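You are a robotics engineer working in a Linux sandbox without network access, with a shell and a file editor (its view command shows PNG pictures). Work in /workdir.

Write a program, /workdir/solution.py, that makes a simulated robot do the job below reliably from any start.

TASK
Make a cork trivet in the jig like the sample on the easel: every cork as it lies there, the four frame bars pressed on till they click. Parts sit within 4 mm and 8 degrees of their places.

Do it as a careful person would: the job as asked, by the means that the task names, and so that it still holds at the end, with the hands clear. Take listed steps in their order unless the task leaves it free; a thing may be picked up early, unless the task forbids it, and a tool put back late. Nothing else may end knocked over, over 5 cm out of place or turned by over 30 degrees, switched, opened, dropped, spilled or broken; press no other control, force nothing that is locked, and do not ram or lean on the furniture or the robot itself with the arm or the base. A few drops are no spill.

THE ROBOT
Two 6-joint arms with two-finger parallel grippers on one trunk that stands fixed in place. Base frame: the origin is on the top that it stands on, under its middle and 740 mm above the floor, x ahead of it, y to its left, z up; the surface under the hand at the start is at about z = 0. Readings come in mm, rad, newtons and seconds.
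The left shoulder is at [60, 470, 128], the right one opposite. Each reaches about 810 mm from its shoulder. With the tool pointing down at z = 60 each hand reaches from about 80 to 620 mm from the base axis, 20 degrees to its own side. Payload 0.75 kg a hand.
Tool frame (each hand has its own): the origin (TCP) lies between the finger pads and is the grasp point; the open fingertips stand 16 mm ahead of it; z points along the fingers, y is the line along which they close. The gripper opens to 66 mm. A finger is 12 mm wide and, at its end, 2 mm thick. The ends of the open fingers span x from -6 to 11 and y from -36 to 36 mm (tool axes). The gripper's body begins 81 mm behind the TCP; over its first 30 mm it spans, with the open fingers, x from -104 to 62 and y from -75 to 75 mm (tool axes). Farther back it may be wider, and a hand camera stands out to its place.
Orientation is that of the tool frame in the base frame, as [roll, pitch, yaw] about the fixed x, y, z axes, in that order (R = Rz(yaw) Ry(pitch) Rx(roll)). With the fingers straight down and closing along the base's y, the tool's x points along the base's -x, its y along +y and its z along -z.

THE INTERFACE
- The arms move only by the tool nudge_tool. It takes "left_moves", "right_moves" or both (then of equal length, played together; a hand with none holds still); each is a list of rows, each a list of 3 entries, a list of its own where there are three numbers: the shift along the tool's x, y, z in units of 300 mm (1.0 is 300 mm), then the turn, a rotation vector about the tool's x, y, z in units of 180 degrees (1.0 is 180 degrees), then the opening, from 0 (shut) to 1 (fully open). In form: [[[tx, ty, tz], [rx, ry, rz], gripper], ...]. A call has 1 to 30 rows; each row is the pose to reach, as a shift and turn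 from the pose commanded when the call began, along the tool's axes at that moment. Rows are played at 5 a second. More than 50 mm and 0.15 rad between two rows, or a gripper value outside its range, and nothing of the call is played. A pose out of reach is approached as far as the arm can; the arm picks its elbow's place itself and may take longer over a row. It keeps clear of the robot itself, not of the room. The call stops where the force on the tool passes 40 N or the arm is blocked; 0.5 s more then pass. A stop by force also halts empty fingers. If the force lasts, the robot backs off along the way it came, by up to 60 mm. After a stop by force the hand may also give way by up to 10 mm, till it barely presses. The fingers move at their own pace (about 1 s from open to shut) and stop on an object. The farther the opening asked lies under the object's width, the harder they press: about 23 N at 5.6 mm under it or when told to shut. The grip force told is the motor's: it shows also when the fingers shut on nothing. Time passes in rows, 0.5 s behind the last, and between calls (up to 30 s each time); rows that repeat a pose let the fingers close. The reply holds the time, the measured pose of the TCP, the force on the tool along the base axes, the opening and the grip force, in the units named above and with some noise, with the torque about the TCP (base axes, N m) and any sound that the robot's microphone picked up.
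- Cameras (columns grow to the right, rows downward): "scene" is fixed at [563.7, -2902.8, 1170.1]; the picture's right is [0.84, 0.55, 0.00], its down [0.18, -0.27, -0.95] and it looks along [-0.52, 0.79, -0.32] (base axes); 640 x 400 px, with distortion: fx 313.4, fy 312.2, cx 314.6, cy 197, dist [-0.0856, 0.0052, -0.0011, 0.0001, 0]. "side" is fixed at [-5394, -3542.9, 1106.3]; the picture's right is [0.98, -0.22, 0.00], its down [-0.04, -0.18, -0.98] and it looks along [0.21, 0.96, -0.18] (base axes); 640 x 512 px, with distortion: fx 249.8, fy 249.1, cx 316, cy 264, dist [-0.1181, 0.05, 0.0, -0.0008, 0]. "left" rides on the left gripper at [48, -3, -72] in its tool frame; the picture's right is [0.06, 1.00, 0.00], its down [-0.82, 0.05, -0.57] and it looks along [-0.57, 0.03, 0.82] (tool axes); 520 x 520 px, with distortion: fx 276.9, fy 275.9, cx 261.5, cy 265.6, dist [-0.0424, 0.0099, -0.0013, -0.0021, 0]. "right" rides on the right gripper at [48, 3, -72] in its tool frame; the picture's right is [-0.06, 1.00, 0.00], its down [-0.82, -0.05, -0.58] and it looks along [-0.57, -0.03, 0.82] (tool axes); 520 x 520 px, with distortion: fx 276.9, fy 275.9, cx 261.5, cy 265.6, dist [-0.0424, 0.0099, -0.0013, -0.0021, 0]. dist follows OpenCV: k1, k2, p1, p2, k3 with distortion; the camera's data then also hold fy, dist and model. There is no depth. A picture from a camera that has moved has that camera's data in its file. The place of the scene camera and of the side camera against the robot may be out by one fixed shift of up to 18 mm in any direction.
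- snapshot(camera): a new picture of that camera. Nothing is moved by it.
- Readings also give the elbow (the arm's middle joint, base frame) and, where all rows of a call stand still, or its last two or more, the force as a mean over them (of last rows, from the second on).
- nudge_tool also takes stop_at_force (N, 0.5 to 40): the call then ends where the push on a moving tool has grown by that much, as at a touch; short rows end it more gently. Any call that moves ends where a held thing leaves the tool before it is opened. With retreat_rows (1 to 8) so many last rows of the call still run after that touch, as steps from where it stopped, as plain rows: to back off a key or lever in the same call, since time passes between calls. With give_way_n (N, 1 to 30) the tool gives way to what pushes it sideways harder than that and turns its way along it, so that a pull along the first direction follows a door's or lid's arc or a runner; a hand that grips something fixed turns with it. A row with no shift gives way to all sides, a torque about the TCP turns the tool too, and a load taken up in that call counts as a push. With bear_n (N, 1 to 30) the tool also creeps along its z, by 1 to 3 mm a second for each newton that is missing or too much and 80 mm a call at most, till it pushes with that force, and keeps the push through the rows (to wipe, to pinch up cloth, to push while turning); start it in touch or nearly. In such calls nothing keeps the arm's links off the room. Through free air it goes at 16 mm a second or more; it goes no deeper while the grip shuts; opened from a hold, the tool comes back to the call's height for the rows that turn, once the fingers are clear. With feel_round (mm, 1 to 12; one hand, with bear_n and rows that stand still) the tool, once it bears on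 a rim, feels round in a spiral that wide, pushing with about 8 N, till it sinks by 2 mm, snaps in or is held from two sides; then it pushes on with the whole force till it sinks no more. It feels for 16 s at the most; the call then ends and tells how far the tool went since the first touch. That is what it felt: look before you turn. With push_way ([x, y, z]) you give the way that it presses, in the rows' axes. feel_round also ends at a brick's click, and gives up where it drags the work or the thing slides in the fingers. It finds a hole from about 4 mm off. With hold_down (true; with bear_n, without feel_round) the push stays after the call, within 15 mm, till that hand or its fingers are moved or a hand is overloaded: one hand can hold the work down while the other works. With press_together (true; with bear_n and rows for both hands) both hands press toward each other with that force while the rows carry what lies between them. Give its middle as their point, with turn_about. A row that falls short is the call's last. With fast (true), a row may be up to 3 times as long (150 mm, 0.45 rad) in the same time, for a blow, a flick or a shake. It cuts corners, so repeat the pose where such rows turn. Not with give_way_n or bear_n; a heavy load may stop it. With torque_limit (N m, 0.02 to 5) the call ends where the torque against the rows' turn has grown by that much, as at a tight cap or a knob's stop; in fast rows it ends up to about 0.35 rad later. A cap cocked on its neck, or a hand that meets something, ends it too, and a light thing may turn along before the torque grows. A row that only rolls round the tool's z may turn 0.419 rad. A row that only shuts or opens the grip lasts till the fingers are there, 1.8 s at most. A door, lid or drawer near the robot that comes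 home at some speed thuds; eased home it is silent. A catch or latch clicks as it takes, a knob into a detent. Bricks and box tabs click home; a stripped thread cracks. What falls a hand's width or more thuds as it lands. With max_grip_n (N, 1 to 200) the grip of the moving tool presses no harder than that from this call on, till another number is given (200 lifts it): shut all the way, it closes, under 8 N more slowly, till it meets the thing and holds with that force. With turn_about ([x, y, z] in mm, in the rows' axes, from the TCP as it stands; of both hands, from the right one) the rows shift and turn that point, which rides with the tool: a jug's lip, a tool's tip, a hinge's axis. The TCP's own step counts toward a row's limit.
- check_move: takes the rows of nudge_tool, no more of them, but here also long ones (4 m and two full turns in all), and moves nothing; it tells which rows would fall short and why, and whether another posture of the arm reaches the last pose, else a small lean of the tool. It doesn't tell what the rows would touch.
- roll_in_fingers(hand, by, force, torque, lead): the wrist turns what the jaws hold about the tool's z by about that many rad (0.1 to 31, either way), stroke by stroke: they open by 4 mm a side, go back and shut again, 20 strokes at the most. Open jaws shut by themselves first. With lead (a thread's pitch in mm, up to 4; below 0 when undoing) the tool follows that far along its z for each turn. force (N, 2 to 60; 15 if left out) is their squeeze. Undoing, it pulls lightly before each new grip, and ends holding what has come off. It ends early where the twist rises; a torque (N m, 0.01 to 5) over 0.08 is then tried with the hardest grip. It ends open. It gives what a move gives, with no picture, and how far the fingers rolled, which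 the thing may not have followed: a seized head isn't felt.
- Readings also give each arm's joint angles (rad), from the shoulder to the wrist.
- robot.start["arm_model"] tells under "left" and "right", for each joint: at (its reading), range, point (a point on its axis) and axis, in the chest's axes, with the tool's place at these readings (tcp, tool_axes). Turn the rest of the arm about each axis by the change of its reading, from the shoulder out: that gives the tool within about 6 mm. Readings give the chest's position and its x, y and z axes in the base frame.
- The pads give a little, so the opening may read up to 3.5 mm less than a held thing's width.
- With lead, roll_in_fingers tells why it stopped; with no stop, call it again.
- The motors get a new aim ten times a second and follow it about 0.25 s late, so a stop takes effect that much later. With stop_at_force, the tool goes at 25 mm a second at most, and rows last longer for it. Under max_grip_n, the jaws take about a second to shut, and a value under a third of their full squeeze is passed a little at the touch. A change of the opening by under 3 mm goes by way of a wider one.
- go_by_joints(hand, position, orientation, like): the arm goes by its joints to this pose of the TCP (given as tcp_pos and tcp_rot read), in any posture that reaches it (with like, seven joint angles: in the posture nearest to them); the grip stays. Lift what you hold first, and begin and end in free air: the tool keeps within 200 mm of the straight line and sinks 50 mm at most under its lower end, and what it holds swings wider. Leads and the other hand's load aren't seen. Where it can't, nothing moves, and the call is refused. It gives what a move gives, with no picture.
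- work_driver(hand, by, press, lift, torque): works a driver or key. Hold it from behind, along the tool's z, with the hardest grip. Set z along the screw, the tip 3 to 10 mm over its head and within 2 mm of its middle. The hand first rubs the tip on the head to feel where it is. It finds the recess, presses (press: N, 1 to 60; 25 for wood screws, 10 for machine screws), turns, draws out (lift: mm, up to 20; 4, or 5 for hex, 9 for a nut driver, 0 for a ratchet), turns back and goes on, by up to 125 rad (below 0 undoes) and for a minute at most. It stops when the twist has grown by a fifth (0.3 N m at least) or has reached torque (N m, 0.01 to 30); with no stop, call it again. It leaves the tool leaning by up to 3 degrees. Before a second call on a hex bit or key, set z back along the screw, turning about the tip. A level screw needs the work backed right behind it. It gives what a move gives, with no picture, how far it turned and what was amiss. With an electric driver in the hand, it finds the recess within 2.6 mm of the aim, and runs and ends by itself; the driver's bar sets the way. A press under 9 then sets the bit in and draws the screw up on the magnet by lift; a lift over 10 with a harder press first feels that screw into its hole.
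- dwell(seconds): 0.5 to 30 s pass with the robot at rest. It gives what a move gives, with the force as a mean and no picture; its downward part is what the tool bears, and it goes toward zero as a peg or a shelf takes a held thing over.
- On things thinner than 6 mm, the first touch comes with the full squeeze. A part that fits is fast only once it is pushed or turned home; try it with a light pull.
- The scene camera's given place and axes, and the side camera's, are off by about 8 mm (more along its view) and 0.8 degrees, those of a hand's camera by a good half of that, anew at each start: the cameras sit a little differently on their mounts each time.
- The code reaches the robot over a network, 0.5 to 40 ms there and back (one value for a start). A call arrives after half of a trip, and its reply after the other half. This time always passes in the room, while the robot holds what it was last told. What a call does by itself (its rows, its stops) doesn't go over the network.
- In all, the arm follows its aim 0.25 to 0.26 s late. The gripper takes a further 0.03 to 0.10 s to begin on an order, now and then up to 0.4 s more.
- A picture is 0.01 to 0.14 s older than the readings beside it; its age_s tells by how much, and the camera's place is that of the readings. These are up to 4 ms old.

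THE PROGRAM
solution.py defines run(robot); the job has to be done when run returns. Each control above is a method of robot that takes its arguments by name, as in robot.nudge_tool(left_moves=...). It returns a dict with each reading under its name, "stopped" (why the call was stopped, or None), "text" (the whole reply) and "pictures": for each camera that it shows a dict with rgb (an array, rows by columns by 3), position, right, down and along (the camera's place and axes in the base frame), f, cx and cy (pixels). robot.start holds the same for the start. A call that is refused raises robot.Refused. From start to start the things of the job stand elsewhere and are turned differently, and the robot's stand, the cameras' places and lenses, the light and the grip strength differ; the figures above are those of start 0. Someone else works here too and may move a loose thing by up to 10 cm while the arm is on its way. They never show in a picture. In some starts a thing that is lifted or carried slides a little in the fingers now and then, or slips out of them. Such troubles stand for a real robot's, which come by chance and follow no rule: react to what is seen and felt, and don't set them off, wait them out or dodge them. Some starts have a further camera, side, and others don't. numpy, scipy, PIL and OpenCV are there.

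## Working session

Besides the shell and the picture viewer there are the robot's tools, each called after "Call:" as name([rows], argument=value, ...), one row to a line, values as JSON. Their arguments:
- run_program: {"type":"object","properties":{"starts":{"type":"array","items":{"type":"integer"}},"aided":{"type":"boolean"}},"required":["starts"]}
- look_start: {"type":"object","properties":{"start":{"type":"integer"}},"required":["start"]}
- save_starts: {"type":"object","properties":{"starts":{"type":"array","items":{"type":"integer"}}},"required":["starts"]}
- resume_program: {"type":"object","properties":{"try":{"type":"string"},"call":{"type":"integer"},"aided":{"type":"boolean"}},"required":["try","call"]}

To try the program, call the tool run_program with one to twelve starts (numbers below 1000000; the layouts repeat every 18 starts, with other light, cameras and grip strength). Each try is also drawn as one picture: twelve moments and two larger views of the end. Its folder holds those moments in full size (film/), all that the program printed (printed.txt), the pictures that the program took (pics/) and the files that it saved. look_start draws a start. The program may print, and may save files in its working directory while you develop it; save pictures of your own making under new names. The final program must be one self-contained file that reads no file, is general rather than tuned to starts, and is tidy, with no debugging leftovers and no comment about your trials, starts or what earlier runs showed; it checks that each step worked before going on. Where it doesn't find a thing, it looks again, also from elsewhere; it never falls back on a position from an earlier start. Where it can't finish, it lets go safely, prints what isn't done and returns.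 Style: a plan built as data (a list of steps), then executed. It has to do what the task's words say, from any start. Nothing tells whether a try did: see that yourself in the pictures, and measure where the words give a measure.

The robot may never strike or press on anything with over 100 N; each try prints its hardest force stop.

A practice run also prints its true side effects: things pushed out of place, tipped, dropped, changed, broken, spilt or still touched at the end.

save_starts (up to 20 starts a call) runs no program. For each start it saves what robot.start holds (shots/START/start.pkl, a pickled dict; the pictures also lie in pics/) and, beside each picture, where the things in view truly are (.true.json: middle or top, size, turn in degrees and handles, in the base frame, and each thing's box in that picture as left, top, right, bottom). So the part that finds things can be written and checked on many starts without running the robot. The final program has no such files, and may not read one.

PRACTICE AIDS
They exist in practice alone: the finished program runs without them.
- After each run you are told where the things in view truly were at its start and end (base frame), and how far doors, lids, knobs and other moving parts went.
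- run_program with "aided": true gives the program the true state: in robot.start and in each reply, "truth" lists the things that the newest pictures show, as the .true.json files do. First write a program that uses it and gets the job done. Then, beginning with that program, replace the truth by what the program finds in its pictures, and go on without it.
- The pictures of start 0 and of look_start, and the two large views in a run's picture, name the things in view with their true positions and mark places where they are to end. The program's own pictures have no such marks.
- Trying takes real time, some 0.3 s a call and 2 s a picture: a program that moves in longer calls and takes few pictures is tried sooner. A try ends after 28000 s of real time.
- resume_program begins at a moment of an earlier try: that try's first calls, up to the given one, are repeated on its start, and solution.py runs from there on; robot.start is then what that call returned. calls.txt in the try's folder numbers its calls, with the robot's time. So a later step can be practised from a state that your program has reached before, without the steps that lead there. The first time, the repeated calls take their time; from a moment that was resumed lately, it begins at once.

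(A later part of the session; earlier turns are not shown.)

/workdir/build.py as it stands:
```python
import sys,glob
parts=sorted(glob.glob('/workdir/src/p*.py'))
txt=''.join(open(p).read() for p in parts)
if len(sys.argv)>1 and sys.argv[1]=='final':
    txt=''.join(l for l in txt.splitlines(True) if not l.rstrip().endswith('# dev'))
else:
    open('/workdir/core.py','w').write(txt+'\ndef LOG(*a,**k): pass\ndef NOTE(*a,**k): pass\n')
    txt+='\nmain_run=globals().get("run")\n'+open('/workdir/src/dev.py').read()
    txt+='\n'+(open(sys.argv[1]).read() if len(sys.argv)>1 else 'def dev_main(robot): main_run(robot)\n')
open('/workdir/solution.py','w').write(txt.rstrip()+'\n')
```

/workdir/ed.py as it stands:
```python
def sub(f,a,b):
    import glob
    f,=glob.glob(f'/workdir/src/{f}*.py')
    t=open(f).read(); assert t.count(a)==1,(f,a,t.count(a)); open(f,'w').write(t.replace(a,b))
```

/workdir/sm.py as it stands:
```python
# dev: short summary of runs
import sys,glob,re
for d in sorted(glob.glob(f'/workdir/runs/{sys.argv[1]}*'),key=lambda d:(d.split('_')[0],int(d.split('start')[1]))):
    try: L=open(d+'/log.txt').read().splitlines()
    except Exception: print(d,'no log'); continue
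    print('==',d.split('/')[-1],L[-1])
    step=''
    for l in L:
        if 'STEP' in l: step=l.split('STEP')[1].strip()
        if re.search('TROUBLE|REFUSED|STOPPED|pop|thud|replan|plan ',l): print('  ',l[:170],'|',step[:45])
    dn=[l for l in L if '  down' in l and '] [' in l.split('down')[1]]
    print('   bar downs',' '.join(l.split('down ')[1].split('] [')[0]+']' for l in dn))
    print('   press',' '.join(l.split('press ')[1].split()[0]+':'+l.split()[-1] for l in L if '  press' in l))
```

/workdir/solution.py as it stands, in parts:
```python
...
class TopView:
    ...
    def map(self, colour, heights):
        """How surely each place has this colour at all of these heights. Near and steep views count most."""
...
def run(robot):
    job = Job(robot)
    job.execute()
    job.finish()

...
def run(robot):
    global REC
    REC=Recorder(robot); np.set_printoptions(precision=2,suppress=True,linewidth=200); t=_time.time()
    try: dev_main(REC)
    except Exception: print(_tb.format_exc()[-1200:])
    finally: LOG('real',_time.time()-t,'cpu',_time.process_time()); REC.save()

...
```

```bash
cd /workdir; sed -n 321,620p src/p9_job.py
```

```text
            part = self.candidate(kind, goal)
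            move = self.planner.first_move(part, goal, self.free_spots)
            LOG("  move", *((move.arm.side, move.cost, move.final) if move else ["none"]), part.place, part.score)  # dev
            picture = move and next(self.pictures_from(move.arm, [raised(move.taking, HOVER)]), None)
            if picture is None:
                self.loose.remove(part)
                self.letdowns.append(part)
                continue
            if part.rough:
                return move
            NOTE("hover", kind=kind, guess=part.pose, errors=move.arm.errors.copy(), board=self.board)  # dev
            pose = self.sight(picture, part)
            if pose is None:
                self.loose.remove(part)
                self.letdowns.append(part)
                self.mishaps.append(part.place)
                self.planner.failures.append((move.arm, move.taking))
                self.note(self.view_around(picture, part.place, 170))
                continue
            turned = angle_between(pose, part.pose) > 0.2
            part.pose, part.score = pose, 1.0
            if not turned and self.planner.effort_to_take(move.arm, part, move.taking) < move.cost + 1.5:
                return move
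            LOG("  replan", turned, self.planner.effort_to_take(move.arm, part, move.taking))  # dev
        raise Trouble("no such part could be got at")

    def take(self, move):
        arm, part = move.arm, move.part
        arm.grip = part.opening / FULL_OPENING
        arm.settle(raised(move.taking, 24), 1.5, 12)
        pose = measure_lying(Picture(arm), part)
        NOTE("near", kind=part.kind, guess=part.pose, errors=arm.errors.copy(), board=self.board)  # dev
        if pose is None or norm((pose - part.pose)[:2, 3]) > 6:
            raise Trouble("the part is not where it was")
        part.pose = pose
        if arm.settle(move.taking, 1.3, 5) > 4:
            raise Trouble("the fingers do not get down to the part")
        arm.set_opening(0)
        LOG("  gripped", arm.opening, (arm.pose - move.taking)[:3, 3])  # dev
        if not -4.5 < arm.opening - part.width < 1.5 + 6 * abs(move.taking[2, 1]):
            raise Trouble("the fingers have not closed on the part as they should")
        self.loose.remove(part)
        arm.load = Part(part.kind, move.held)
        arm.slide(raised(move.taking, HOVER), 10)
        if part.kind in BARS:
            self.see_load(arm, Picture(arm))

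    def retrieve(self, move):
        """Takes up a fallen bar, feels which way up it is, and lays it on the table: flat, if the hand can tip it."""
        arm, part = move.arm, move.part
        self.loose.remove(part)
        arm.set_opening(part.opening)
        arm.settle(raised(move.taking, 24), 1.5, 12)
        arm.slide(raised(move.taking, -1.5), 5, learn=False)
        arm.set_opening(0)
        LOG("  grabbed", arm.opening, (arm.pose - move.taking)[:3, 3])  # dev
        if not 13 < arm.opening < 19:
            raise Trouble("the fingers have not closed on the fallen bar")
        arm.load = Part(part.kind, shift(z=(arm.pose - move.taking)[2, 3]) @ move.held)
        arm.slide(raised(move.taking, HOVER), 10)
        on_side = arm.opening < ON_ITS_SIDE
        tipped = self.planner.tipping_spot(arm, self.free_spots(part.kind)) if on_side else None
        LOG("  tipping", on_side, tipped is not None and tipped[:3, 3])  # dev
        self.lay_down(arm, move.goal if tipped is None else tipped, on_side and tipped is None)

    # ------------------------------------------------------------------------ putting

    def see_load(self, arm, picture):
        """Checks that the hand still has its part, and notes how that lies in the fingers now."""
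        NOTE("held", kind=arm.load.kind, guess=arm.load.pose, errors=arm.errors.copy(), board=self.board)  # dev
        if arm.opening < arm.load.width - 6:
            raise Trouble("the part has slipped out of the fingers")
        pose = measure_held(picture, arm.load)
        if pose is not None:
            arm.load.pose = pose

    def aim(self, move, board=None):
        """The hand's pose with its part at the goal, and the board's pose, as the camera sees them now."""
        picture = Picture(move.arm)
        self.see_load(move.arm, picture)
        if board is None:
            board = measure_board(picture, self.board, self.bars())
        else:
            board = measure_board(picture, board, self.bars(), 0.3)
        return board @ inverse(self.board) @ move.goal @ inverse(move.arm.load.pose), board

    def let_go(self, arm):
        """Opens just enough to free the part, draws the fingers up past it and opens wide."""
        width, arm.load = arm.load.width, None
        arm.set_opening(width + 5)
        across = arm.pose[:3, 1]
        clear = shift(*22 * unit([0, 0, 1] - across[2] * across)) @ arm.pose
        arm.slide(clear, 5)
        arm.grip = 1.0
        arm.slide(raised(clear, HOVER - 22), 10)
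        arm.set_opening(FULL_OPENING)

    def lay_down(self, arm, spot, on_side=False):
        """Lays the held part on the table."""
        self.travel(arm, raised(spot @ inverse(arm.load.pose), HOVER))
        self.see_load(arm, Picture(arm))
        kind, hand = arm.load.kind, spot @ inverse(arm.load.pose)
        arm.settle(raised(hand, 15), 2.5, 10)
        arm.slide(hand, 4)
        self.loose.append(Part(kind, planar(*spot[:2, 3], yaw_of(spot), HALF_SIZE[kind][2]), astray=on_side))
        self.let_go(arm)

    def seat_cork(self, move, place):
        """Lowers a cork into its groove, or the gold-capped one into its hollow."""
        arm = move.arm
        self.travel(arm, raised(move.goal @ inverse(arm.load.pose), HOVER))
        hand, board = self.aim(move)
        arm.settle(raised(hand, 26), 1.5, 10)
        hand, board = self.aim(move, board)
        if arm.load.kind in CORKS:      # a little out from the groove's end wall
            hand = shift(*1.1 * (board @ place)[:3, 1]) @ hand
        arm.settle(raised(hand, 24), 0.7)
        arm.slide(raised(hand, 0.5 if arm.load.kind in CORKS else 3), 4)
        LOG("  down", (arm.pose - hand)[:3, 3])  # dev
        if (arm.pose - hand)[2, 3] > 8:
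            raise Trouble("the cork does not go down into its place")

    def seat_bar(self, move, place):
        """Brings a bar in from outside, past the corks' ends, and lowers it in small circles till the pegs find its holes."""
        arm, hand, out = move.arm, move.goal @ inverse(move.arm.load.pose), (self.board @ place)[:3, 1]

        def beside(outward, height):
            return shift(*outward * out) @ raised(hand, height)

        self.travel(arm, raised(hand, HOVER))
        for _ in range(3):
            arm.slide(beside(-18, 42), 10)      # from here the bar does not hide the board's rim
            hand, board = self.aim(move)
            arm.slide(beside(6, 40), 10)
            arm.settle(beside(6, 21), 1.5, 8)
            hand, board = self.aim(move, board)
            arm.settle(beside(0.2, 20), 0.8, 2)
            for radius in (1.3, 2.0):
                hands = [board @ place @ offset @ inverse(arm.load.pose) for offset in circling(radius, 16, 9)]
                arm.follow([arm.joints_for(pose) for pose in hands], learn=False)
                self.see_load(arm, Picture(arm))
                height = apply(inverse(board) @ arm.pose @ arm.load.pose, holes(arm.load.kind))[:, 2].max() - BAR_TOP
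                LOG("  bar at", radius, to_twist(inverse(board @ place) @ arm.pose @ arm.load.pose), height)  # dev
                if height < ON_PEGS:
                    return
            arm.slide(beside(0, 40), 6, learn=False)
        raise Trouble("the bar does not go onto its pegs")

    def check(self, step, pictures):
        """Whether the pictures show the step's cork sitting well, or both pegs in the holes of its bar."""
        pegs = np.zeros(2, bool)
        for picture in pictures:
            place = measure_board(picture, self.board, self.bars(step)) @ step.place
            NOTE("seated", kind=step.kind, guess=place, errors=picture.arm.errors.copy(), board=self.board)  # dev
            if step.kind in BARS:
                pegs |= pegs_showing(picture, step.kind, place)
                if pegs.all():
                    return True
            elif (pose := measure_seated(picture, step.kind, place)) is not None:
                LOG("  sits", step.name, to_twist(inverse(place) @ pose))  # dev
                if sits_well(step.kind, inverse(place) @ pose):
                    return True
        return False

    def closer_looks(self, step):
        return self.looks_at((self.board @ step.place)[:3, 3], 80, [(yaw, 0.1) for yaw in (-0.2, -1.7, 1.3, -0.9)], 3)

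    def seat(self, move, step):
        """Sets the held part in its place, lets go and looks whether it sits there."""
        (self.seat_bar if step.kind in BARS else self.seat_cork)(move, step.place)
        self.let_go(move.arm)
        if not self.check(step, itertools.chain([Picture(move.arm)], self.closer_looks(step))):
            raise Trouble("the part is not seen sitting in its place")

    def put(self, step):
        """Fetches a part and seats it, by way of the table if no one grip will do."""
        for _ in range(6):
            move = self.approach(step.kind, self.board @ step.place)
            try:
                if move.part.rough:
                    self.retrieve(move)
                    if norm(move.part.place - self.board[:3, 3]) < 170:
                        self.inspect(step)
                    continue
                self.take(move)
                if move.final:
                    return self.seat(move, step)
                self.lay_down(move.arm, move.goal)
            except Trouble:
                self.planner.failures.append((move.arm, move.arm.pose))
                self.fumbled.add(step.kind)
                raise
        raise Trouble("the part cannot be brought within reach")

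    def press(self, step):
        """Presses on a bar with shut fingers until it clicks: in its middle, or on later tries beside that."""
        if self.all_clicked:
            return
        along = (0, 0, -0.6, 0.6, 0)[step.tries - 1] * PEG_PLACE[step.kind]
        arm, top = self.planner.pressing(apply(self.board @ step.place, [along, 0, 8]), self.active)
        arm.grip, clicks = 1.0, self.clicks
        self.travel(arm, raised(top, HOVER))
        top = measure_board(Picture(arm), self.board, self.bars()) @ inverse(self.board) @ top
        arm.set_opening(0)
        arm.settle(raised(top, 19), 1.5)
        arm.slide(raised(top, 5), 4, learn=False)
        LOG("  touch", (arm.pose - top)[:3, 3])  # dev
        if (arm.pose - top)[2, 3] > 10.5:
            raise Trouble("the bar stands too high to be on its pegs")
        for depth in (8, 16):
            path = arm.line(raised(top, -depth), 5)
            arm.follow(path + path[-1:], learn=False)
            LOG("  press", depth, (arm.pose - top)[:3, 3], arm.reading[arm.side + "_ft_force"], self.clicks)  # dev
            if self.clicks > clicks:
                break
        arm.slide(raised(top, HOVER), 8, learn=False)

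    def inspect(self, step):
        """Checks all that is on the board; what does not sit well, or has not clicked, is to be done again."""
        finished = [other for other in self.plan if other.done]
        self.audit()
        for other in finished:
            if other.action == "press" and not self.all_clicked:
                other.done = False
        faults = [other.name for other in finished if not other.done]
        if faults:
            raise Trouble("to be done again: " + ", ".join(faults))

    # ------------------------------------------------------------------------ running the plan

    def recover(self, step):
        """Gets the working hand clear, lays what it still holds on the table, and looks at what has happened."""
        arm = self.active
        point = arm.pose[:3, 3] * [1, 1, 0]
        self.mishaps.append(point)
        if arm.load is not None and arm.opening < arm.load.width - 6:
            arm.load = None
        if arm.load is None and arm.grip == 0 and arm.opening > 3:
            with suppress(Trouble):
                arm.set_opening(arm.opening + 6)
        with suppress(Trouble):
            arm.slide(raised(arm.pose, max(0, 20 + HOVER - arm.pose[2, 3])), 8, learn=False)
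        if arm.load is not None:
            self.lay_down(arm, self.planner.nearest_spot(arm, self.free_spots(arm.load.kind)))
        if step.kind is not None:
            if self.missing(step.kind):
                self.look_at(point)
            if self.missing(step.kind) or norm(point - self.board[:3, 3]) < 200:
                self.audit()

    def execute(self):
        while step := next((step for step in self.plan if step.due), None):
            step.tries += 1
            self.letdowns.clear()
            LOG("STEP", step.name, step.kind)  # dev
            NOTE("state", **self.dump())  # dev
            try:
                getattr(self, step.action)(step)
                step.done = True
            except Exception as trouble:
                print(f"Trouble with {step.name}: {trouble}.")
                LOG("TROUBLE", trouble if isinstance(trouble, Trouble) else __import__("traceback").format_exc()[-900:])  # dev
                for _ in range(3):
                    with suppress(Exception):
                        self.recover(step)
                        break
                    LOG("TROUBLE in recovery")  # dev

    def dump(self):  # dev
        return dict(errors=[a.errors.copy() for a in self.arms], band=[a.band.copy() for a in self.arms], board=self.board,  # dev
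                    easel=self.room.easel, walls=self.room.walls, table=self.table, active=self.active and self.active.side,  # dev
                    loose=[(p.kind, p.pose, p.score) for p in self.loose], plan=[{**vars(s), "after": None} for s in self.plan],  # dev
                    commands=[a.command for a in self.arms], colours=[a.table_colours[-8:] for a in self.arms], mishaps=list(self.mishaps),  # dev
                    clicks=self.clicks, grips=[a.grip for a in self.arms])  # dev

    def finish(self):
        """Leaves both hands empty and clear, and tells what is not done."""
        for arm in self.arms:
            with suppress(Trouble):
                if arm.load is not None:
                    arm.slide(raised(arm.pose, HALF_SIZE[arm.load.kind][2] + 5 - apply(arm.pose, arm.load.place)[2]), 5)
                    self.let_go(arm)
            with suppress(Trouble):
                arm.grip = 1.0
                self.park(arm)
        undone = [step.name for step in self.plan if not step.done]
        print("Not done: " + "; ".join(undone) + "." if undone else "The trivet is finished.")


def run(robot):
    job = Job(robot)
    job.execute()
    job.finish()
```

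```bash
cd /workdir; python build.py final; python -m pyflakes solution.py 2>&1 | head; python - <<'E'
import ast,re
src=open('/workdir/solution.py').read()
t=ast.parse(src)
print(len(src.splitlines()), max(map(len,src.splitlines())))
names=set()
for n in ast.walk(t):
    if isinstance(n,(ast.FunctionDef,ast.ClassDef)): names.add(n.name)
    if isinstance(n,ast.Name) and isinstance(n.ctx,ast.Store): names.add(n.id)
    if isinstance(n,ast.alias): names.add(n.asname or n.name)
    if isinstance(n,ast.Attribute) and isinstance(n.ctx,ast.Store): names.add(n.attr)
    if isinstance(n,ast.arg): names.add(n.arg)
for k in sorted(names):
    if len(re.findall(r'\b'+re.escape(k)+r'\b',src))<2: print('once',k)
print([w for w in ('LOG','NOTE','dump','# dev') if w in src])
print(sum(len(l)>120 for l in src.splitlines()), sum(len(l)>130 for l in src.splitlines()))
E
```

```text
python3.13: No module named pyflakes
2012 141
once field
once minimize
[]
23 2
```

```bash
cd /workdir; python - <<'E'
from ed import sub
sub('p1','from dataclasses import dataclass, field','from dataclasses import dataclass')
sub('p1','import least_squares, minimize','import least_squares')
E
python build.py; python -c "import core"; python -c "print([(s,s%18) for s in (393,412,431,445,464,470)])"
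```

```text
[(393, 15), (412, 16), (431, 17), (445, 13), (464, 14), (470, 2)]
```

Call:
run_program(starts=[393,412,431,445,464,470], aided=true)

```text
start 393: the program ran to its end; ended at 727 s after 488 calls; force stops 0; side effects: none; picture: runs/033_start393/film.png
truly, at the start (base frame, mm): pale cork middle [335.0, 251.0, 18.0], turned -14.0 degrees; red cork middle [226.0, -210.0, 18.0], turned -9.0 degrees; pale cork middle [350.0, 313.0, 18.0], turned -14.0 degrees; pale cork middle [365.0, 376.0, 18.0], turned -14.0 degrees; red cork middle [236.0, -147.0, 18.0], turned -9.0 degrees; pale cork middle [381.0, 438.0, 18.0], turned -14.0 degrees; pale cork middle [280.0, 265.0, 18.0], turned -14.0 degrees; red cork middle [171.0, -201.0, 18.0], turned -9.0 degrees; pale cork middle [296.0, 327.0, 18.0], turned -14.0 degrees; pale cork middle [311.0, 389.0, 18.0], turned -14.0 degrees; red cork middle [181.0, -138.0, 18.0], turned -9.0 degrees; pale cork middle [326.0, 451.0, 18.0], turned -14.0 degrees; gold capped cork middle [344.0, -309.0, 14.0], turned -90.0 degrees; long frame bar middle [622.0, 223.0, 8.0], turned 76.0 degrees; long frame bar middle [503.0, 288.0, 8.0], turned -56.0 degrees; short frame bar middle [229.0, -376.0, 8.0], turned 0.0 degrees
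truly, at the end (base frame, mm): pale cork middle [367.0, 86.0, 20.0], turned 0.0 degrees; red cork middle [299.0, 13.0, 20.0], turned -180.0 degrees; pale cork middle [274.0, 13.0, 20.0], turned 0.0 degrees; pale cork middle [319.0, 87.0, 20.0], turned 180.0 degrees; red cork middle [344.0, 87.0, 20.0], turned 180.0 degrees; pale cork middle [323.0, 13.0, 20.0], turned -180.0 degrees; pale cork middle [284.0, 96.0, 20.0], turned 90.0 degrees; red cork middle [358.0, 26.0, 20.0], turned 90.0 degrees; pale cork middle [358.0, 2.0, 20.0], turned -90.0 degrees; pale cork middle [284.0, 48.0, 20.0], turned -90.0 degrees; red cork middle [284.0, 71.0, 20.0], turned 90.0 degrees; pale cork middle [358.0, 50.0, 20.0], turned 90.0 degrees; gold capped cork middle [320.0, 49.0, 22.0], turned 107.0 degrees; long frame bar middle [252.0, 49.0, 16.0], turned -90.0 degrees; long frame bar middle [390.0, 49.0, 16.0], turned -90.0 degrees; short frame bar middle [321.0, -20.0, 16.0], turned -90.0 degrees
The trivet is finished.

start 412: the program ran to its end; ended at 786 s after 511 calls; force stops 0; side effects: none; picture: runs/033_start412/film.png
truly, at the start (base frame, mm): pale cork middle [357.0, 249.0, 18.0], turned 15.0 degrees; red cork middle [333.0, -158.0, 18.0], turned -29.0 degrees; pale cork middle [341.0, 311.0, 18.0], turned 15.0 degrees; pale cork middle [324.0, 373.0, 18.0], turned 15.0 degrees; red cork middle [364.0, -102.0, 18.0], turned -29.0 degrees; pale cork middle [307.0, 434.0, 18.0], turned 15.0 degrees; pale cork middle [303.0, 235.0, 18.0], turned 15.0 degrees; red cork middle [284.0, -131.0, 18.0], turned -29.0 degrees; pale cork middle [287.0, 296.0, 18.0], turned 15.0 degrees; pale cork middle [270.0, 358.0, 18.0], turned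 15.0 degrees; red cork middle [315.0, -75.0, 18.0], turned -29.0 degrees; pale cork middle [253.0, 420.0, 18.0], turned 15.0 degrees; long frame bar middle [567.0, 318.0, 8.0], turned -88.0 degrees; long frame bar middle [498.0, 373.0, 8.0], turned -110.0 degrees; short frame bar middle [498.0, -171.0, 8.0], turned -98.0 degrees; short frame bar middle [578.0, -73.0, 8.0], turned 108.0 degrees
truly, at the end (base frame, mm): pale cork middle [367.0, 136.0, 20.0], turned 0.0 degrees; red cork middle [357.0, 77.0, 20.0], turned 90.0 degrees; pale cork middle [358.0, 53.0, 20.0], turned -90.0 degrees; pale cork middle [283.0, 98.0, 20.0], turned -90.0 degrees; red cork middle [284.0, 122.0, 20.0], turned 90.0 degrees; pale cork middle [357.0, 101.0, 20.0], turned 90.0 degrees; pale cork middle [284.0, 146.0, 20.0], turned 90.0 degrees; red cork middle [298.0, 63.0, 20.0], turned 0.0 degrees; pale cork middle [273.0, 63.0, 20.0], turned 0.0 degrees; pale cork middle [318.0, 136.0, 20.0], turned 0.0 degrees; red cork middle [343.0, 136.0, 20.0], turned 0.0 degrees; pale cork middle [322.0, 63.0, 20.0], turned 0.0 degrees; gold capped cork middle [319.0, 99.0, 22.0], turned 141.0 degrees; long frame bar middle [389.0, 99.0, 16.0], turned 90.0 degrees; long frame bar middle [251.0, 99.0, 16.0], turned -90.0 degrees; short frame bar middle [320.0, 30.0, 16.0], turned 90.0 degrees
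The trivet is finished.

start 431: the program ran to its end; ended at 672 s after 464 calls; force stops 0; side effects: none; picture: runs/033_start431/film.png
truly, at the start (base frame, mm): pale cork middle [281.0, 214.0, 18.0], turned 9.0 degrees; red cork middle [299.0, -316.0, 18.0], turned -33.0 degrees; pale cork middle [271.0, 277.0, 18.0], turned 9.0 degrees; pale cork middle [261.0, 340.0, 18.0], turned 9.0 degrees; red cork middle [334.0, -262.0, 18.0], turned -33.0 degrees; pale cork middle [251.0, 404.0, 18.0], turned 9.0 degrees; pale cork middle [225.0, 205.0, 18.0], turned 9.0 degrees; red cork middle [252.0, -285.0, 18.0], turned -33.0 degrees; pale cork middle [215.0, 269.0, 18.0], turned 9.0 degrees; pale cork middle [206.0, 332.0, 18.0], turned 9.0 degrees; red cork middle [287.0, -232.0, 18.0], turned -33.0 degrees; pale cork middle [196.0, 395.0, 18.0], turned 9.0 degrees; gold capped cork middle [206.0, -151.0, 14.0], turned 44.0 degrees; long frame bar middle [547.0, 249.0, 8.0], turned 93.0 degrees; long frame bar middle [349.0, 326.0, 8.0], turned 91.0 degrees; short frame bar middle [304.0, -425.0, 8.0], turned -92.0 degrees
truly, at the end (base frame, mm): pale cork middle [317.0, 37.0, 20.0], turned 0.0 degrees; red cork middle [308.0, -23.0, 20.0], turned -90.0 degrees; pale cork middle [309.0, -47.0, 20.0], turned -90.0 degrees; pale cork middle [234.0, -3.0, 20.0], turned 90.0 degrees; red cork middle [234.0, 23.0, 20.0], turned -90.0 degrees; pale cork middle [308.0, 2.0, 20.0], turned -90.0 degrees; pale cork middle [234.0, 46.0, 20.0], turned 90.0 degrees; red cork middle [249.0, -37.0, 20.0], turned -180.0 degrees; pale cork middle [224.0, -37.0, 20.0], turned 180.0 degrees; pale cork middle [269.0, 37.0, 20.0], turned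 0.0 degrees; red cork middle [293.0, 37.0, 20.0], turned 0.0 degrees; pale cork middle [273.0, -37.0, 20.0], turned 0.0 degrees; gold capped cork middle [271.0, 0.0, 22.0], turned 29.0 degrees; long frame bar middle [340.0, -1.0, 16.0], turned 90.0 degrees; long frame bar middle [202.0, -1.0, 16.0], turned -90.0 degrees; short frame bar middle [271.0, -70.0, 16.0], turned 90.0 degrees
The trivet is finished.

start 445: the program ran to its end; ended at 728 s after 504 calls; force stops 0; side effects: none; picture: runs/033_start445/film.png
truly, at the start (base frame, mm): pale cork middle [293.0, 234.0, 18.0], turned -11.0 degrees; pale cork middle [305.0, 297.0, 18.0], turned -11.0 degrees; pale cork middle [318.0, 359.0, 18.0], turned -11.0 degrees; pale cork middle [330.0, 422.0, 18.0], turned -11.0 degrees; pale cork middle [238.0, 245.0, 18.0], turned -11.0 degrees; red cork middle [355.0, -257.0, 18.0], turned 21.0 degrees; pale cork middle [250.0, 307.0, 18.0], turned -11.0 degrees; pale cork middle [263.0, 370.0, 18.0], turned -11.0 degrees; red cork middle [333.0, -197.0, 18.0], turned 21.0 degrees; pale cork middle [275.0, 433.0, 18.0], turned -11.0 degrees; gold capped cork middle [491.0, -158.0, 14.0], turned 60.0 degrees; long frame bar middle [469.0, 230.0, 8.0], turned -56.0 degrees; long frame bar middle [603.0, 350.0, 8.0], turned 15.0 degrees; short frame bar middle [295.0, -352.0, 8.0], turned -118.0 degrees; short frame bar middle [277.0, -95.0, 8.0], turned -73.0 degrees; trivet board middle [320.0, 50.0, 12.0], turned -90.0 degrees
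truly, at the end (base frame, mm): pale cork middle [368.0, 85.0, 20.0], turned 0.0 degrees; red cork middle [299.0, 13.0, 20.0], turned 180.0 degrees; pale cork middle [273.0, 13.0, 20.0], turned 0.0 degrees; pale cork middle [319.0, 85.0, 20.0], turned -180.0 degrees; red cork middle [343.0, 85.0, 20.0], turned 180.0 degrees; pale cork middle [323.0, 13.0, 20.0], turned 0.0 degrees; pale cork middle [283.0, 96.0, 20.0], turned 90.0 degrees; red cork middle [358.0, 27.0, 20.0], turned 90.0 degrees; pale cork middle [358.0, 2.0, 20.0], turned -90.0 degrees; pale cork middle [284.0, 48.0, 20.0], turned -90.0 degrees; red cork middle [284.0, 71.0, 20.0], turned 90.0 degrees; pale cork middle [358.0, 51.0, 20.0], turned -90.0 degrees; gold capped cork middle [321.0, 50.0, 22.0], turned 45.0 degrees; long frame bar middle [390.0, 49.0, 16.0], turned -90.0 degrees; long frame bar middle [252.0, 49.0, 16.0], turned 90.0 degrees; short frame bar middle [321.0, -20.0, 16.0], turned 90.0 degrees
The trivet is finished.

start 464: the program ran to its end; ended at 669 s after 454 calls; force stops 0; side effects: none; picture: runs/033_start464/film.png
truly, at the start (base frame, mm): pale cork middle [345.0, 151.0, 18.0], turned 4.0 degrees; red cork middle [243.0, -284.0, 18.0], turned -16.0 degrees; pale cork middle [341.0, 215.0, 18.0], turned 4.0 degrees; pale cork middle [336.0, 279.0, 18.0], turned 4.0 degrees; red cork middle [261.0, -222.0, 18.0], turned -16.0 degrees; pale cork middle [332.0, 343.0, 18.0], turned 4.0 degrees; pale cork middle [290.0, 147.0, 18.0], turned 4.0 degrees; pale cork middle [285.0, 211.0, 18.0], turned 4.0 degrees; pale cork middle [281.0, 275.0, 18.0], turned 4.0 degrees; pale cork middle [276.0, 339.0, 18.0], turned 4.0 degrees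; gold capped cork middle [369.0, -161.0, 14.0], turned -42.0 degrees; long frame bar middle [413.0, 225.0, 8.0], turned -86.0 degrees; long frame bar middle [622.0, 214.0, 8.0], turned 136.0 degrees; short frame bar middle [399.0, -413.0, 8.0], turned -39.0 degrees; short frame bar middle [554.0, -215.0, 8.0], turned 179.0 degrees; cork rest middle [311.0, 245.0, 5.0], turned -86.0 degrees
truly, at the end (base frame, mm): pale cork middle [367.0, 37.0, 20.0], turned 180.0 degrees; red cork middle [298.0, -37.0, 20.0], turned 180.0 degrees; pale cork middle [358.0, -48.0, 20.0], turned -90.0 degrees; pale cork middle [284.0, -3.0, 20.0], turned -90.0 degrees; red cork middle [344.0, 37.0, 20.0], turned 0.0 degrees; pale cork middle [358.0, 0.0, 20.0], turned -90.0 degrees; pale cork middle [284.0, 46.0, 20.0], turned 90.0 degrees; red cork middle [358.0, -24.0, 20.0], turned 90.0 degrees; pale cork middle [274.0, -37.0, 20.0], turned 180.0 degrees; pale cork middle [320.0, 37.0, 20.0], turned -180.0 degrees; red cork middle [284.0, 22.0, 20.0], turned 90.0 degrees; pale cork middle [322.0, -36.0, 20.0], turned 180.0 degrees; gold capped cork middle [322.0, 0.0, 22.0], turned -56.0 degrees; long frame bar middle [390.0, -1.0, 16.0], turned -90.0 degrees; long frame bar middle [252.0, -1.0, 16.0], turned -90.0 degrees; short frame bar middle [321.0, -70.0, 16.0], turned 90.0 degrees
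The trivet is finished.

start 470: the program ran to its end; ended at 682 s after 464 calls; force stops 0; side effects: none; picture: runs/033_start470/film.png
truly, at the start (base frame, mm): pale cork middle [263.0, 235.0, 18.0], turned 0.0 degrees; red cork middle [277.0, -154.0, 18.0], turned 19.0 degrees; pale cork middle [263.0, 299.0, 18.0], turned 0.0 degrees; pale cork middle [263.0, 363.0, 18.0], turned 0.0 degrees; red cork middle [256.0, -94.0, 18.0], turned 19.0 degrees; pale cork middle [262.0, 427.0, 18.0], turned 0.0 degrees; pale cork middle [207.0, 235.0, 18.0], turned 0.0 degrees; red cork middle [224.0, -173.0, 18.0], turned 19.0 degrees; pale cork middle [207.0, 299.0, 18.0], turned 0.0 degrees; pale cork middle [207.0, 363.0, 18.0], turned 0.0 degrees; pale cork middle [206.0, 427.0, 18.0], turned 0.0 degrees; long frame bar middle [472.0, 269.0, 8.0], turned 65.0 degrees; long frame bar middle [430.0, 445.0, 8.0], turned -109.0 degrees; short frame bar middle [352.0, -150.0, 8.0], turned 12.0 degrees; short frame bar middle [512.0, -151.0, 8.0], turned -152.0 degrees; sample trivet middle [495.0, 75.0, 98.0], turned -96.0 degrees
truly, at the end (base frame, mm): pale cork middle [317.0, 85.0, 20.0], turned 0.0 degrees; red cork middle [246.0, 13.0, 20.0], turned 0.0 degrees; pale cork middle [307.0, 2.0, 20.0], turned 90.0 degrees; pale cork middle [268.0, 85.0, 20.0], turned 0.0 degrees; red cork middle [293.0, 85.0, 20.0], turned 0.0 degrees; pale cork middle [272.0, 14.0, 20.0], turned -180.0 degrees; pale cork middle [233.0, 97.0, 20.0], turned -90.0 degrees; red cork middle [307.0, 26.0, 20.0], turned 90.0 degrees; pale cork middle [223.0, 13.0, 20.0], turned 0.0 degrees; pale cork middle [233.0, 47.0, 20.0], turned -90.0 degrees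; red cork middle [233.0, 72.0, 20.0], turned 90.0 degrees; pale cork middle [307.0, 50.0, 20.0], turned -90.0 degrees; gold capped cork middle [270.0, 49.0, 22.0], turned 30.0 degrees; long frame bar middle [339.0, 49.0, 16.0], turned 90.0 degrees; long frame bar middle [201.0, 49.0, 16.0], turned -90.0 degrees; short frame bar middle [270.0, 118.0, 16.0], turned 90.0 degrees
The trivet is finished.
```

```bash
cd /workdir; python sm.py 033 | head -60; ls runs | tail -8
```

```text
== 033_start393 [487 727s] real 1087.02 cpu 41.41
   [43 72s] plan rrrrppppppppgssllllss [311.88  52.35] [530. -44.] | finding the jig, the sample and the parts Non
   [45 87s]   replan False inf | laying the middle cork of the far left quarte
   [423 623s]   replan False inf | setting the near bar on its pegs long
   bar downs 
   press 8:1 8:2 8:3 8:4
== 033_start412 [510 786s] real 1202.09 cpu 38.54
   [43 73s] plan rrrrppppppppgssllllss [318.8   99.42] [508. 116.] | finding the jig, the sample and the parts Non
   bar downs 
   press 8:1 8:2 8:3 8:4
== 033_start431 [463 672s] real 1053.29 cpu 38.46
   [43 75s] plan rrrrppppppppgssllllss [270.65  -3.44] [508.  30.] | finding the jig, the sample and the parts Non
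   [314 436s]   replan False 21.01 | setting the left bar on its pegs short
   [316 440s]   replan False 21.23 | setting the left bar on its pegs short
   bar downs 
   press 8:1 8:2 8:3 8:4
== 033_start445 [503 728s] real 1132.25 cpu 39.32
   [43 73s] plan rrrrppppppppgssllllss [323.02  52.36] [550.   8.] | finding the jig, the sample and the parts Non
   bar downs 
   press 8:1 8:2 8:3 8:4
== 033_start464 [453 669s] real 1003.79 cpu 35.04
   [43 73s] plan rrrrppppppppgssllllss [317.26   2.69] [558.  14.] | finding the jig, the sample and the parts Non
   bar downs 
   press 8:1 8:2 8:3 8:4
== 033_start470 [463 682s] real 1090.62 cpu 36.49
   [43 72s] plan rrrrppppppppgssllllss [270.89  50.63] [480.  76.] | finding the jig, the sample and the parts Non
   bar downs 
   press 8:1 8:2 8:3 8:4
032_start353
032_start372
033_start393
033_start412
033_start431
033_start445
033_start464
033_start470
```

View /workdir/runs/033_start445/film.png

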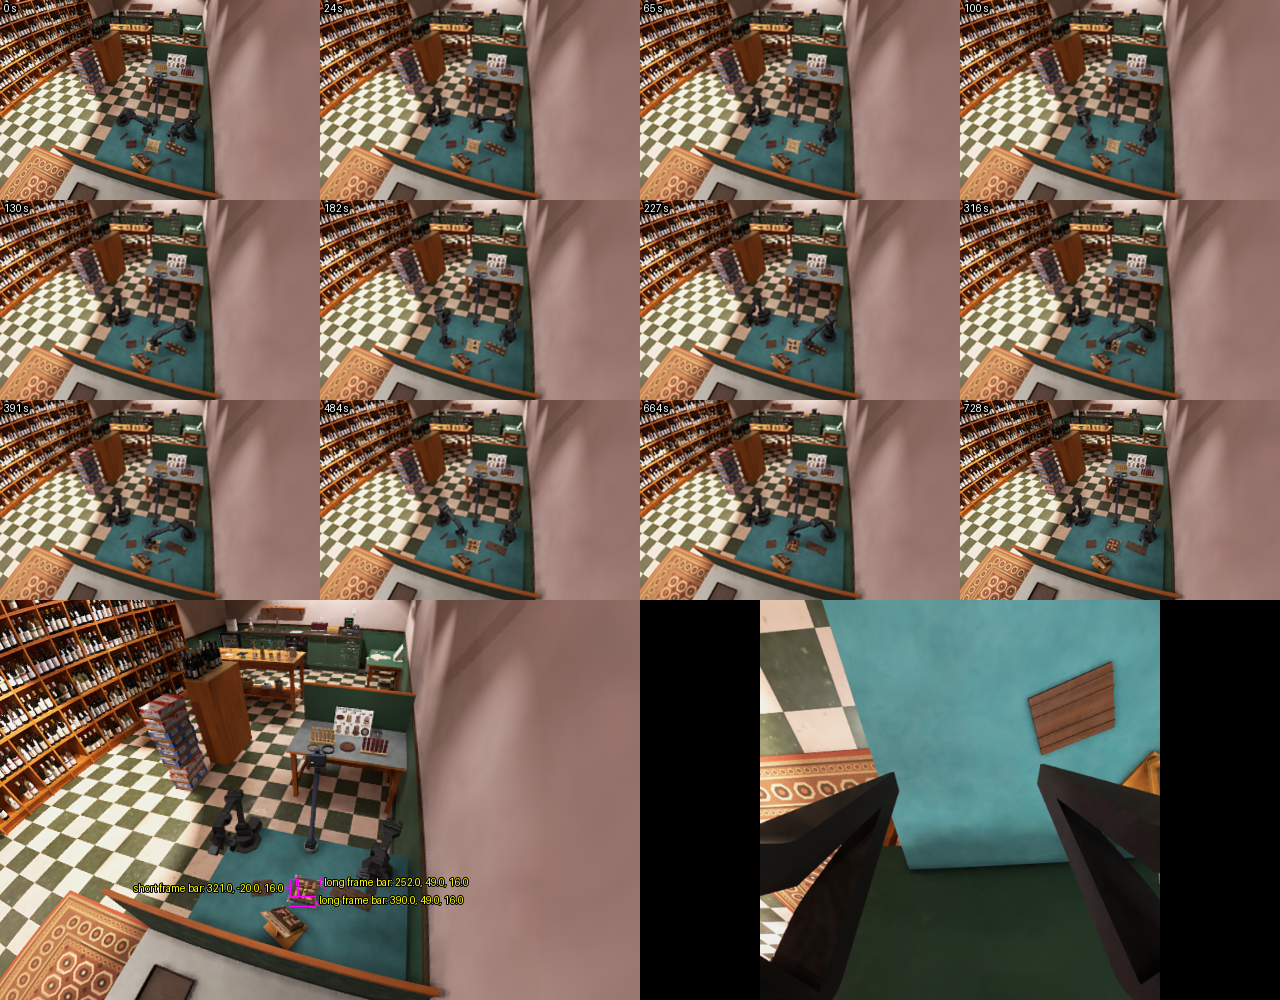

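```bash
cd /workdir; for d in runs/0[12]*_start* runs/03[23]*; do f=$d/log.txt; [ -f $f ] || continue; n=$(grep -c TROUBLE $f); if [ $n -gt 0 ]; then echo "== $d $n: $(awk '/STEP/{s=$NF} /TROUBLE/{t=$0; sub(/.*TROUBLE /,"",t); printf "%s:%s; ", s, substr(t,1,28)}' $f | cut -c1-230)"; fi; done | tail -50
```

```text
== runs/017_start8 1: :the right arm finds no free ; 
== runs/020_start0 15: short:no such part could be got at; short:no such part could be got at; short:no such part could be got at; short:no such part could be got at; short:no such part could be got at; short:the bar is not on the board; short:the bar i
== runs/020_start1 2: long:the left arm fell short: sto; long:the left arm fell short: sto; 
== runs/021_start14 13: None:only 3 have clicked; long:the left arm fell short: sto; None:only 3 have clicked; long:the left arm fell short: sto; long:the left arm fell short: sto; None:only 3 have clicked; None:only 3 have clicked; None:only 3 have clic
== runs/021_start3 1: None:only 3 have clicked; 
== runs/022_start0 8: pale:dropped; pale:dropped; pale:dropped; short:dropped; short:the part has slipped out of ; short:the right arm fell short: st; short:dropped; short:the part is not where it was; 
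== runs/022_start13 14: red:dropped; red:dropped; pale:dropped; gold:dropped; gold:no such part is to be found; gold:the left arm fell short: row; gold:the left arm fell short: row; gold:no such part is to be found; long:dropped; long:no such part is to 
== runs/022_start2 15: pale:dropped; gold:dropped; gold:dropped; gold:the part is not where it was; gold:no such part is to be found; gold:no such part is to be found; short:dropped; long:dropped; long:dropped; long:the fingers have not closed ; None:to
== runs/022_start5 7: red:dropped; pale:dropped; pale:dropped; gold:dropped; gold:dropped; short:the left arm fell short: sto; long:dropped; 
== runs/022_start6 18: red:dropped; red:dropped; red:dropped; pale:dropped; pale:dropped; pale:the fingers do not get down ; pale:the cork does not go down in; pale:the cork does not go down in; pale:the cork does not go down in; gold:dropped; pale:no s
== runs/022_start7 35: pale:dropped; gold:dropped; gold:no such part is to be found; gold:no such part is to be found; gold:no such part is to be found; gold:no such part is to be found; short:dropped; short:dropped; red:no such part is to be found; red
== runs/023_start13 4: short:missed; short:missed; short:enough; long:enough; 
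== runs/023_start15 6: short:missed; short:missed; short:enough; long:missed; long:missed; long:enough; 
== runs/023_start16 4: short:missed; short:missed; short:enough; long:enough; 
== runs/023_start2 7: short:the part is not seen sitting; short:the bar does not go onto its; short:enough; long:missed; long:no reach; long:no reach; long:enough; 
== runs/023_start6 3: short:enough; long:the left arm fell short: sto; long:enough; 
== runs/023_start7 4: short:missed; short:missed; short:enough; long:enough; 
== runs/024_start0 15: pale:the left arm finds no free w; pale:the left arm finds no free w; pale:the left arm finds no free w; pale:the left arm finds no free w; pale:the left arm finds no free w; short:the fingers have not closed ; short:the fingers h
== runs/024_start17 2: long:the bar does not go onto its; long:the right arm fell short: st; 
== runs/024_start6 1: long:the bar does not go onto its; 
== runs/027_start0 2: short:the right arm fell short: st; long:the left arm fell short: sto; 
== runs/027_start15 1: short:the part is not where it was; 
== runs/027_start16 5: short:no such part could be got at; short:no such part could be got at; short:no such part is to be found; short:no such part is to be found; short:no such part is to be found; 
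== runs/028_start16 2: short:the part is not where it was; short:the part is not where it was; 
== runs/028_start20 2: short:the right arm fell short: st; short:the right arm fell short: st; 
== runs/032_start334 1: pale:the part is not seen sitting; 
```

```bash
cd /workdir; for r in 024 027 028 030 031 032 033; do python sm.py $r | awk '/^==/{n=$2} /^   press/{print n, $0}'; done | awk '{k=$0; sub(/^[^ ]+ +/,"",k); c[k]++; e[k]=$1} END{for(k in c) print c[k], k, e[k]}' | sort -rn; grep -h TEXT runs/03[23]*/log.txt | sed 's/^\[[^]]*\] //' | sort | uniq -c | sort -rn | head
```

```text
35 press 8:1 8:2 8:3 8:4 033_start470
5 press  031_start153
1 press 8:1 8:2 8:3 027_start16
1 press 8:1 8:2 024_start0
     48 TEXT heard: snap
```

```bash
cd /workdir; awk 'length>120 && !/# dev$/ {print FILENAME":"FNR": "$0}' src/p*.py; python - <<'E'
import ast
import subprocess
subprocess.run(['python','build.py','final'])
t=ast.parse(open('solution.py').read())
print([ (n.name, n.end_lineno-n.lineno+1) for n in ast.walk(t) if isinstance(n,(ast.FunctionDef,ast.ClassDef)) and not ast.get_docstring(n) and n.end_lineno-n.lineno>=4])
E
```

```text
src/p4_board.py:59:     return fit_edges(picture, guess, lambda eye: edges, judge_finger, [3] * 3 + [0.01] * 3, (5, 3, 2), np.ones_like(dark))
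src/p4_board.py:124:         self.board_sightings.append((picture.arm, picture.q, fit.pose, whitener(fit.information, [0.25] * 3 + [0.002] * 3)))
src/p5_room.py:91:         return min(self.clearance(points), 2 * (points[:, 2].min() - CRUISE_HEIGHT) + 25, *(self.guard(arm, q) for q in path))
src/p6_search.py:7: HALF_SIZE = {"pale": (12, 22, 12), "red": (12, 22, 12), "gold": (13, 13, 13.5), "long": (78, 9, 8), "short": (59.5, 9, 8)}
src/p6_search.py:70:                 value, weight = (np.min([sample(mask, at) for at in pixels], axis=0) for mask in (picture.colours[colour], seen))
src/p6_search.py:128:     return [(0.3, "brown", (2, 14), strips((0, half - 4), (0, 6))), (0.1, "warm", (2, 14), strips((0, half - 16), (0, 6))),
src/p6_search.py:129:             (0.3, "warm", (2, 14), strips((half - 16, half - 4), (0, 6))), (0.3, "table", (8,), strips((0, half), (15, 22))),
src/p6_search.py:154:     "gold": [(0.6, "warm", (4, 24), ring(0, 10)), (0.6, "gold", (25,), ring(0, 10)), (-0.9, "warm", (4, 24), ring(16, 24))]}
src/p6_search.py:180:     return [None if max(pale, red) < max(0.5, 0.5 * seen) else "pale" if pale > red else "red" for pale, red, seen in votes]
src/p6_search.py:219:         for score, pose in view.search(PATTERNS[kind], [0.0] if kind == "gold" else np.radians(np.arange(0, 180, 6)), least):
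src/p7_closeups.py:31:     return np.vstack([arc([0, 0, 11.5], s * towards, sideways, CAP_RADIUS, 1.45, 1, k, 24) for k, s in enumerate((1, -1))])
src/p7_closeups.py:71:     return strength, (inside[..., 2] > 0.9 * inside[..., 1]) & (inside[..., 1] < 0.75 * inside[..., 0]) & (strength > 0.02)
src/p7s_strays.py:88:     guesses = dice.uniform([*view.places[0, 0, :2], -4, 0, -0.5], [*view.places[-1, -1, :2], 44, np.pi, 0.5], (100000, 5))
src/p8_plans.py:128:             moves.append(Move(to_take + to_put * (1.5 if final else 1), arm, part, inverse(part.pose) @ taking, held, putting @ held, final))
src/p9_job.py:33:     plan += [Step("press", f"pressing the {sides[k]} bar home", bars[k], BAR_PLACES[k], setting[k]) for k in order[::-1]]
src/p9_job.py:139:         pictures = (picture for arm in self.arms_for(point) for picture in self.pictures_of(arm, point, distance, angles))
src/p9_job.py:176:         self.sweep = 2 * [np.array([x, y, 0]) for y in np.linspace(right + 150, left - 130, 5) for x in (far - 130, far / 2 - 40, 70)]
src/p9_job.py:203:             letdowns = sum(other.kind == part.kind and norm((other.place - part.place)[:2]) < 10 for other in self.letdowns)
src/p9_job.py:224:         return sorted((part for part in self.loose if part.kind == kind and part.score > LIKELY), key=lambda part: -part.score)
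src/p9_job.py:230:         """Bars that seem to lie about though all of their kind are accounted for: fallen ones look longer or shorter."""
src/p9_job.py:290:                 return min(parts, key=lambda part: (not part.astray, part.score <= LIKELY, norm(part.place - goal[:3, 3])))
src/p9_job.py:301:         spots = [planar(*place, z) for place in box_points(range(60, 520, 24), range(-400, 401, 24), np.arange(6) * np.pi / 6)]
src/p9_job.py:444:         """Brings a bar in from outside, past the corks' ends, and lowers it in small circles till the pegs find its holes."""
[('inverse', 5), ('judge_board', 8), ('bar_pattern', 5), ('Job', 526), ('__init__', 16), ('__init__', 12), ('see_fingers', 7), ('__init__', 5), ('clearance', 12), ('__init__', 7), ('scores', 7), ('scatter', 6), ('puts', 7), ('__init__', 14), ('travel', 5), ('take', 18), ('execute', 13), ('misses', 7)]
```

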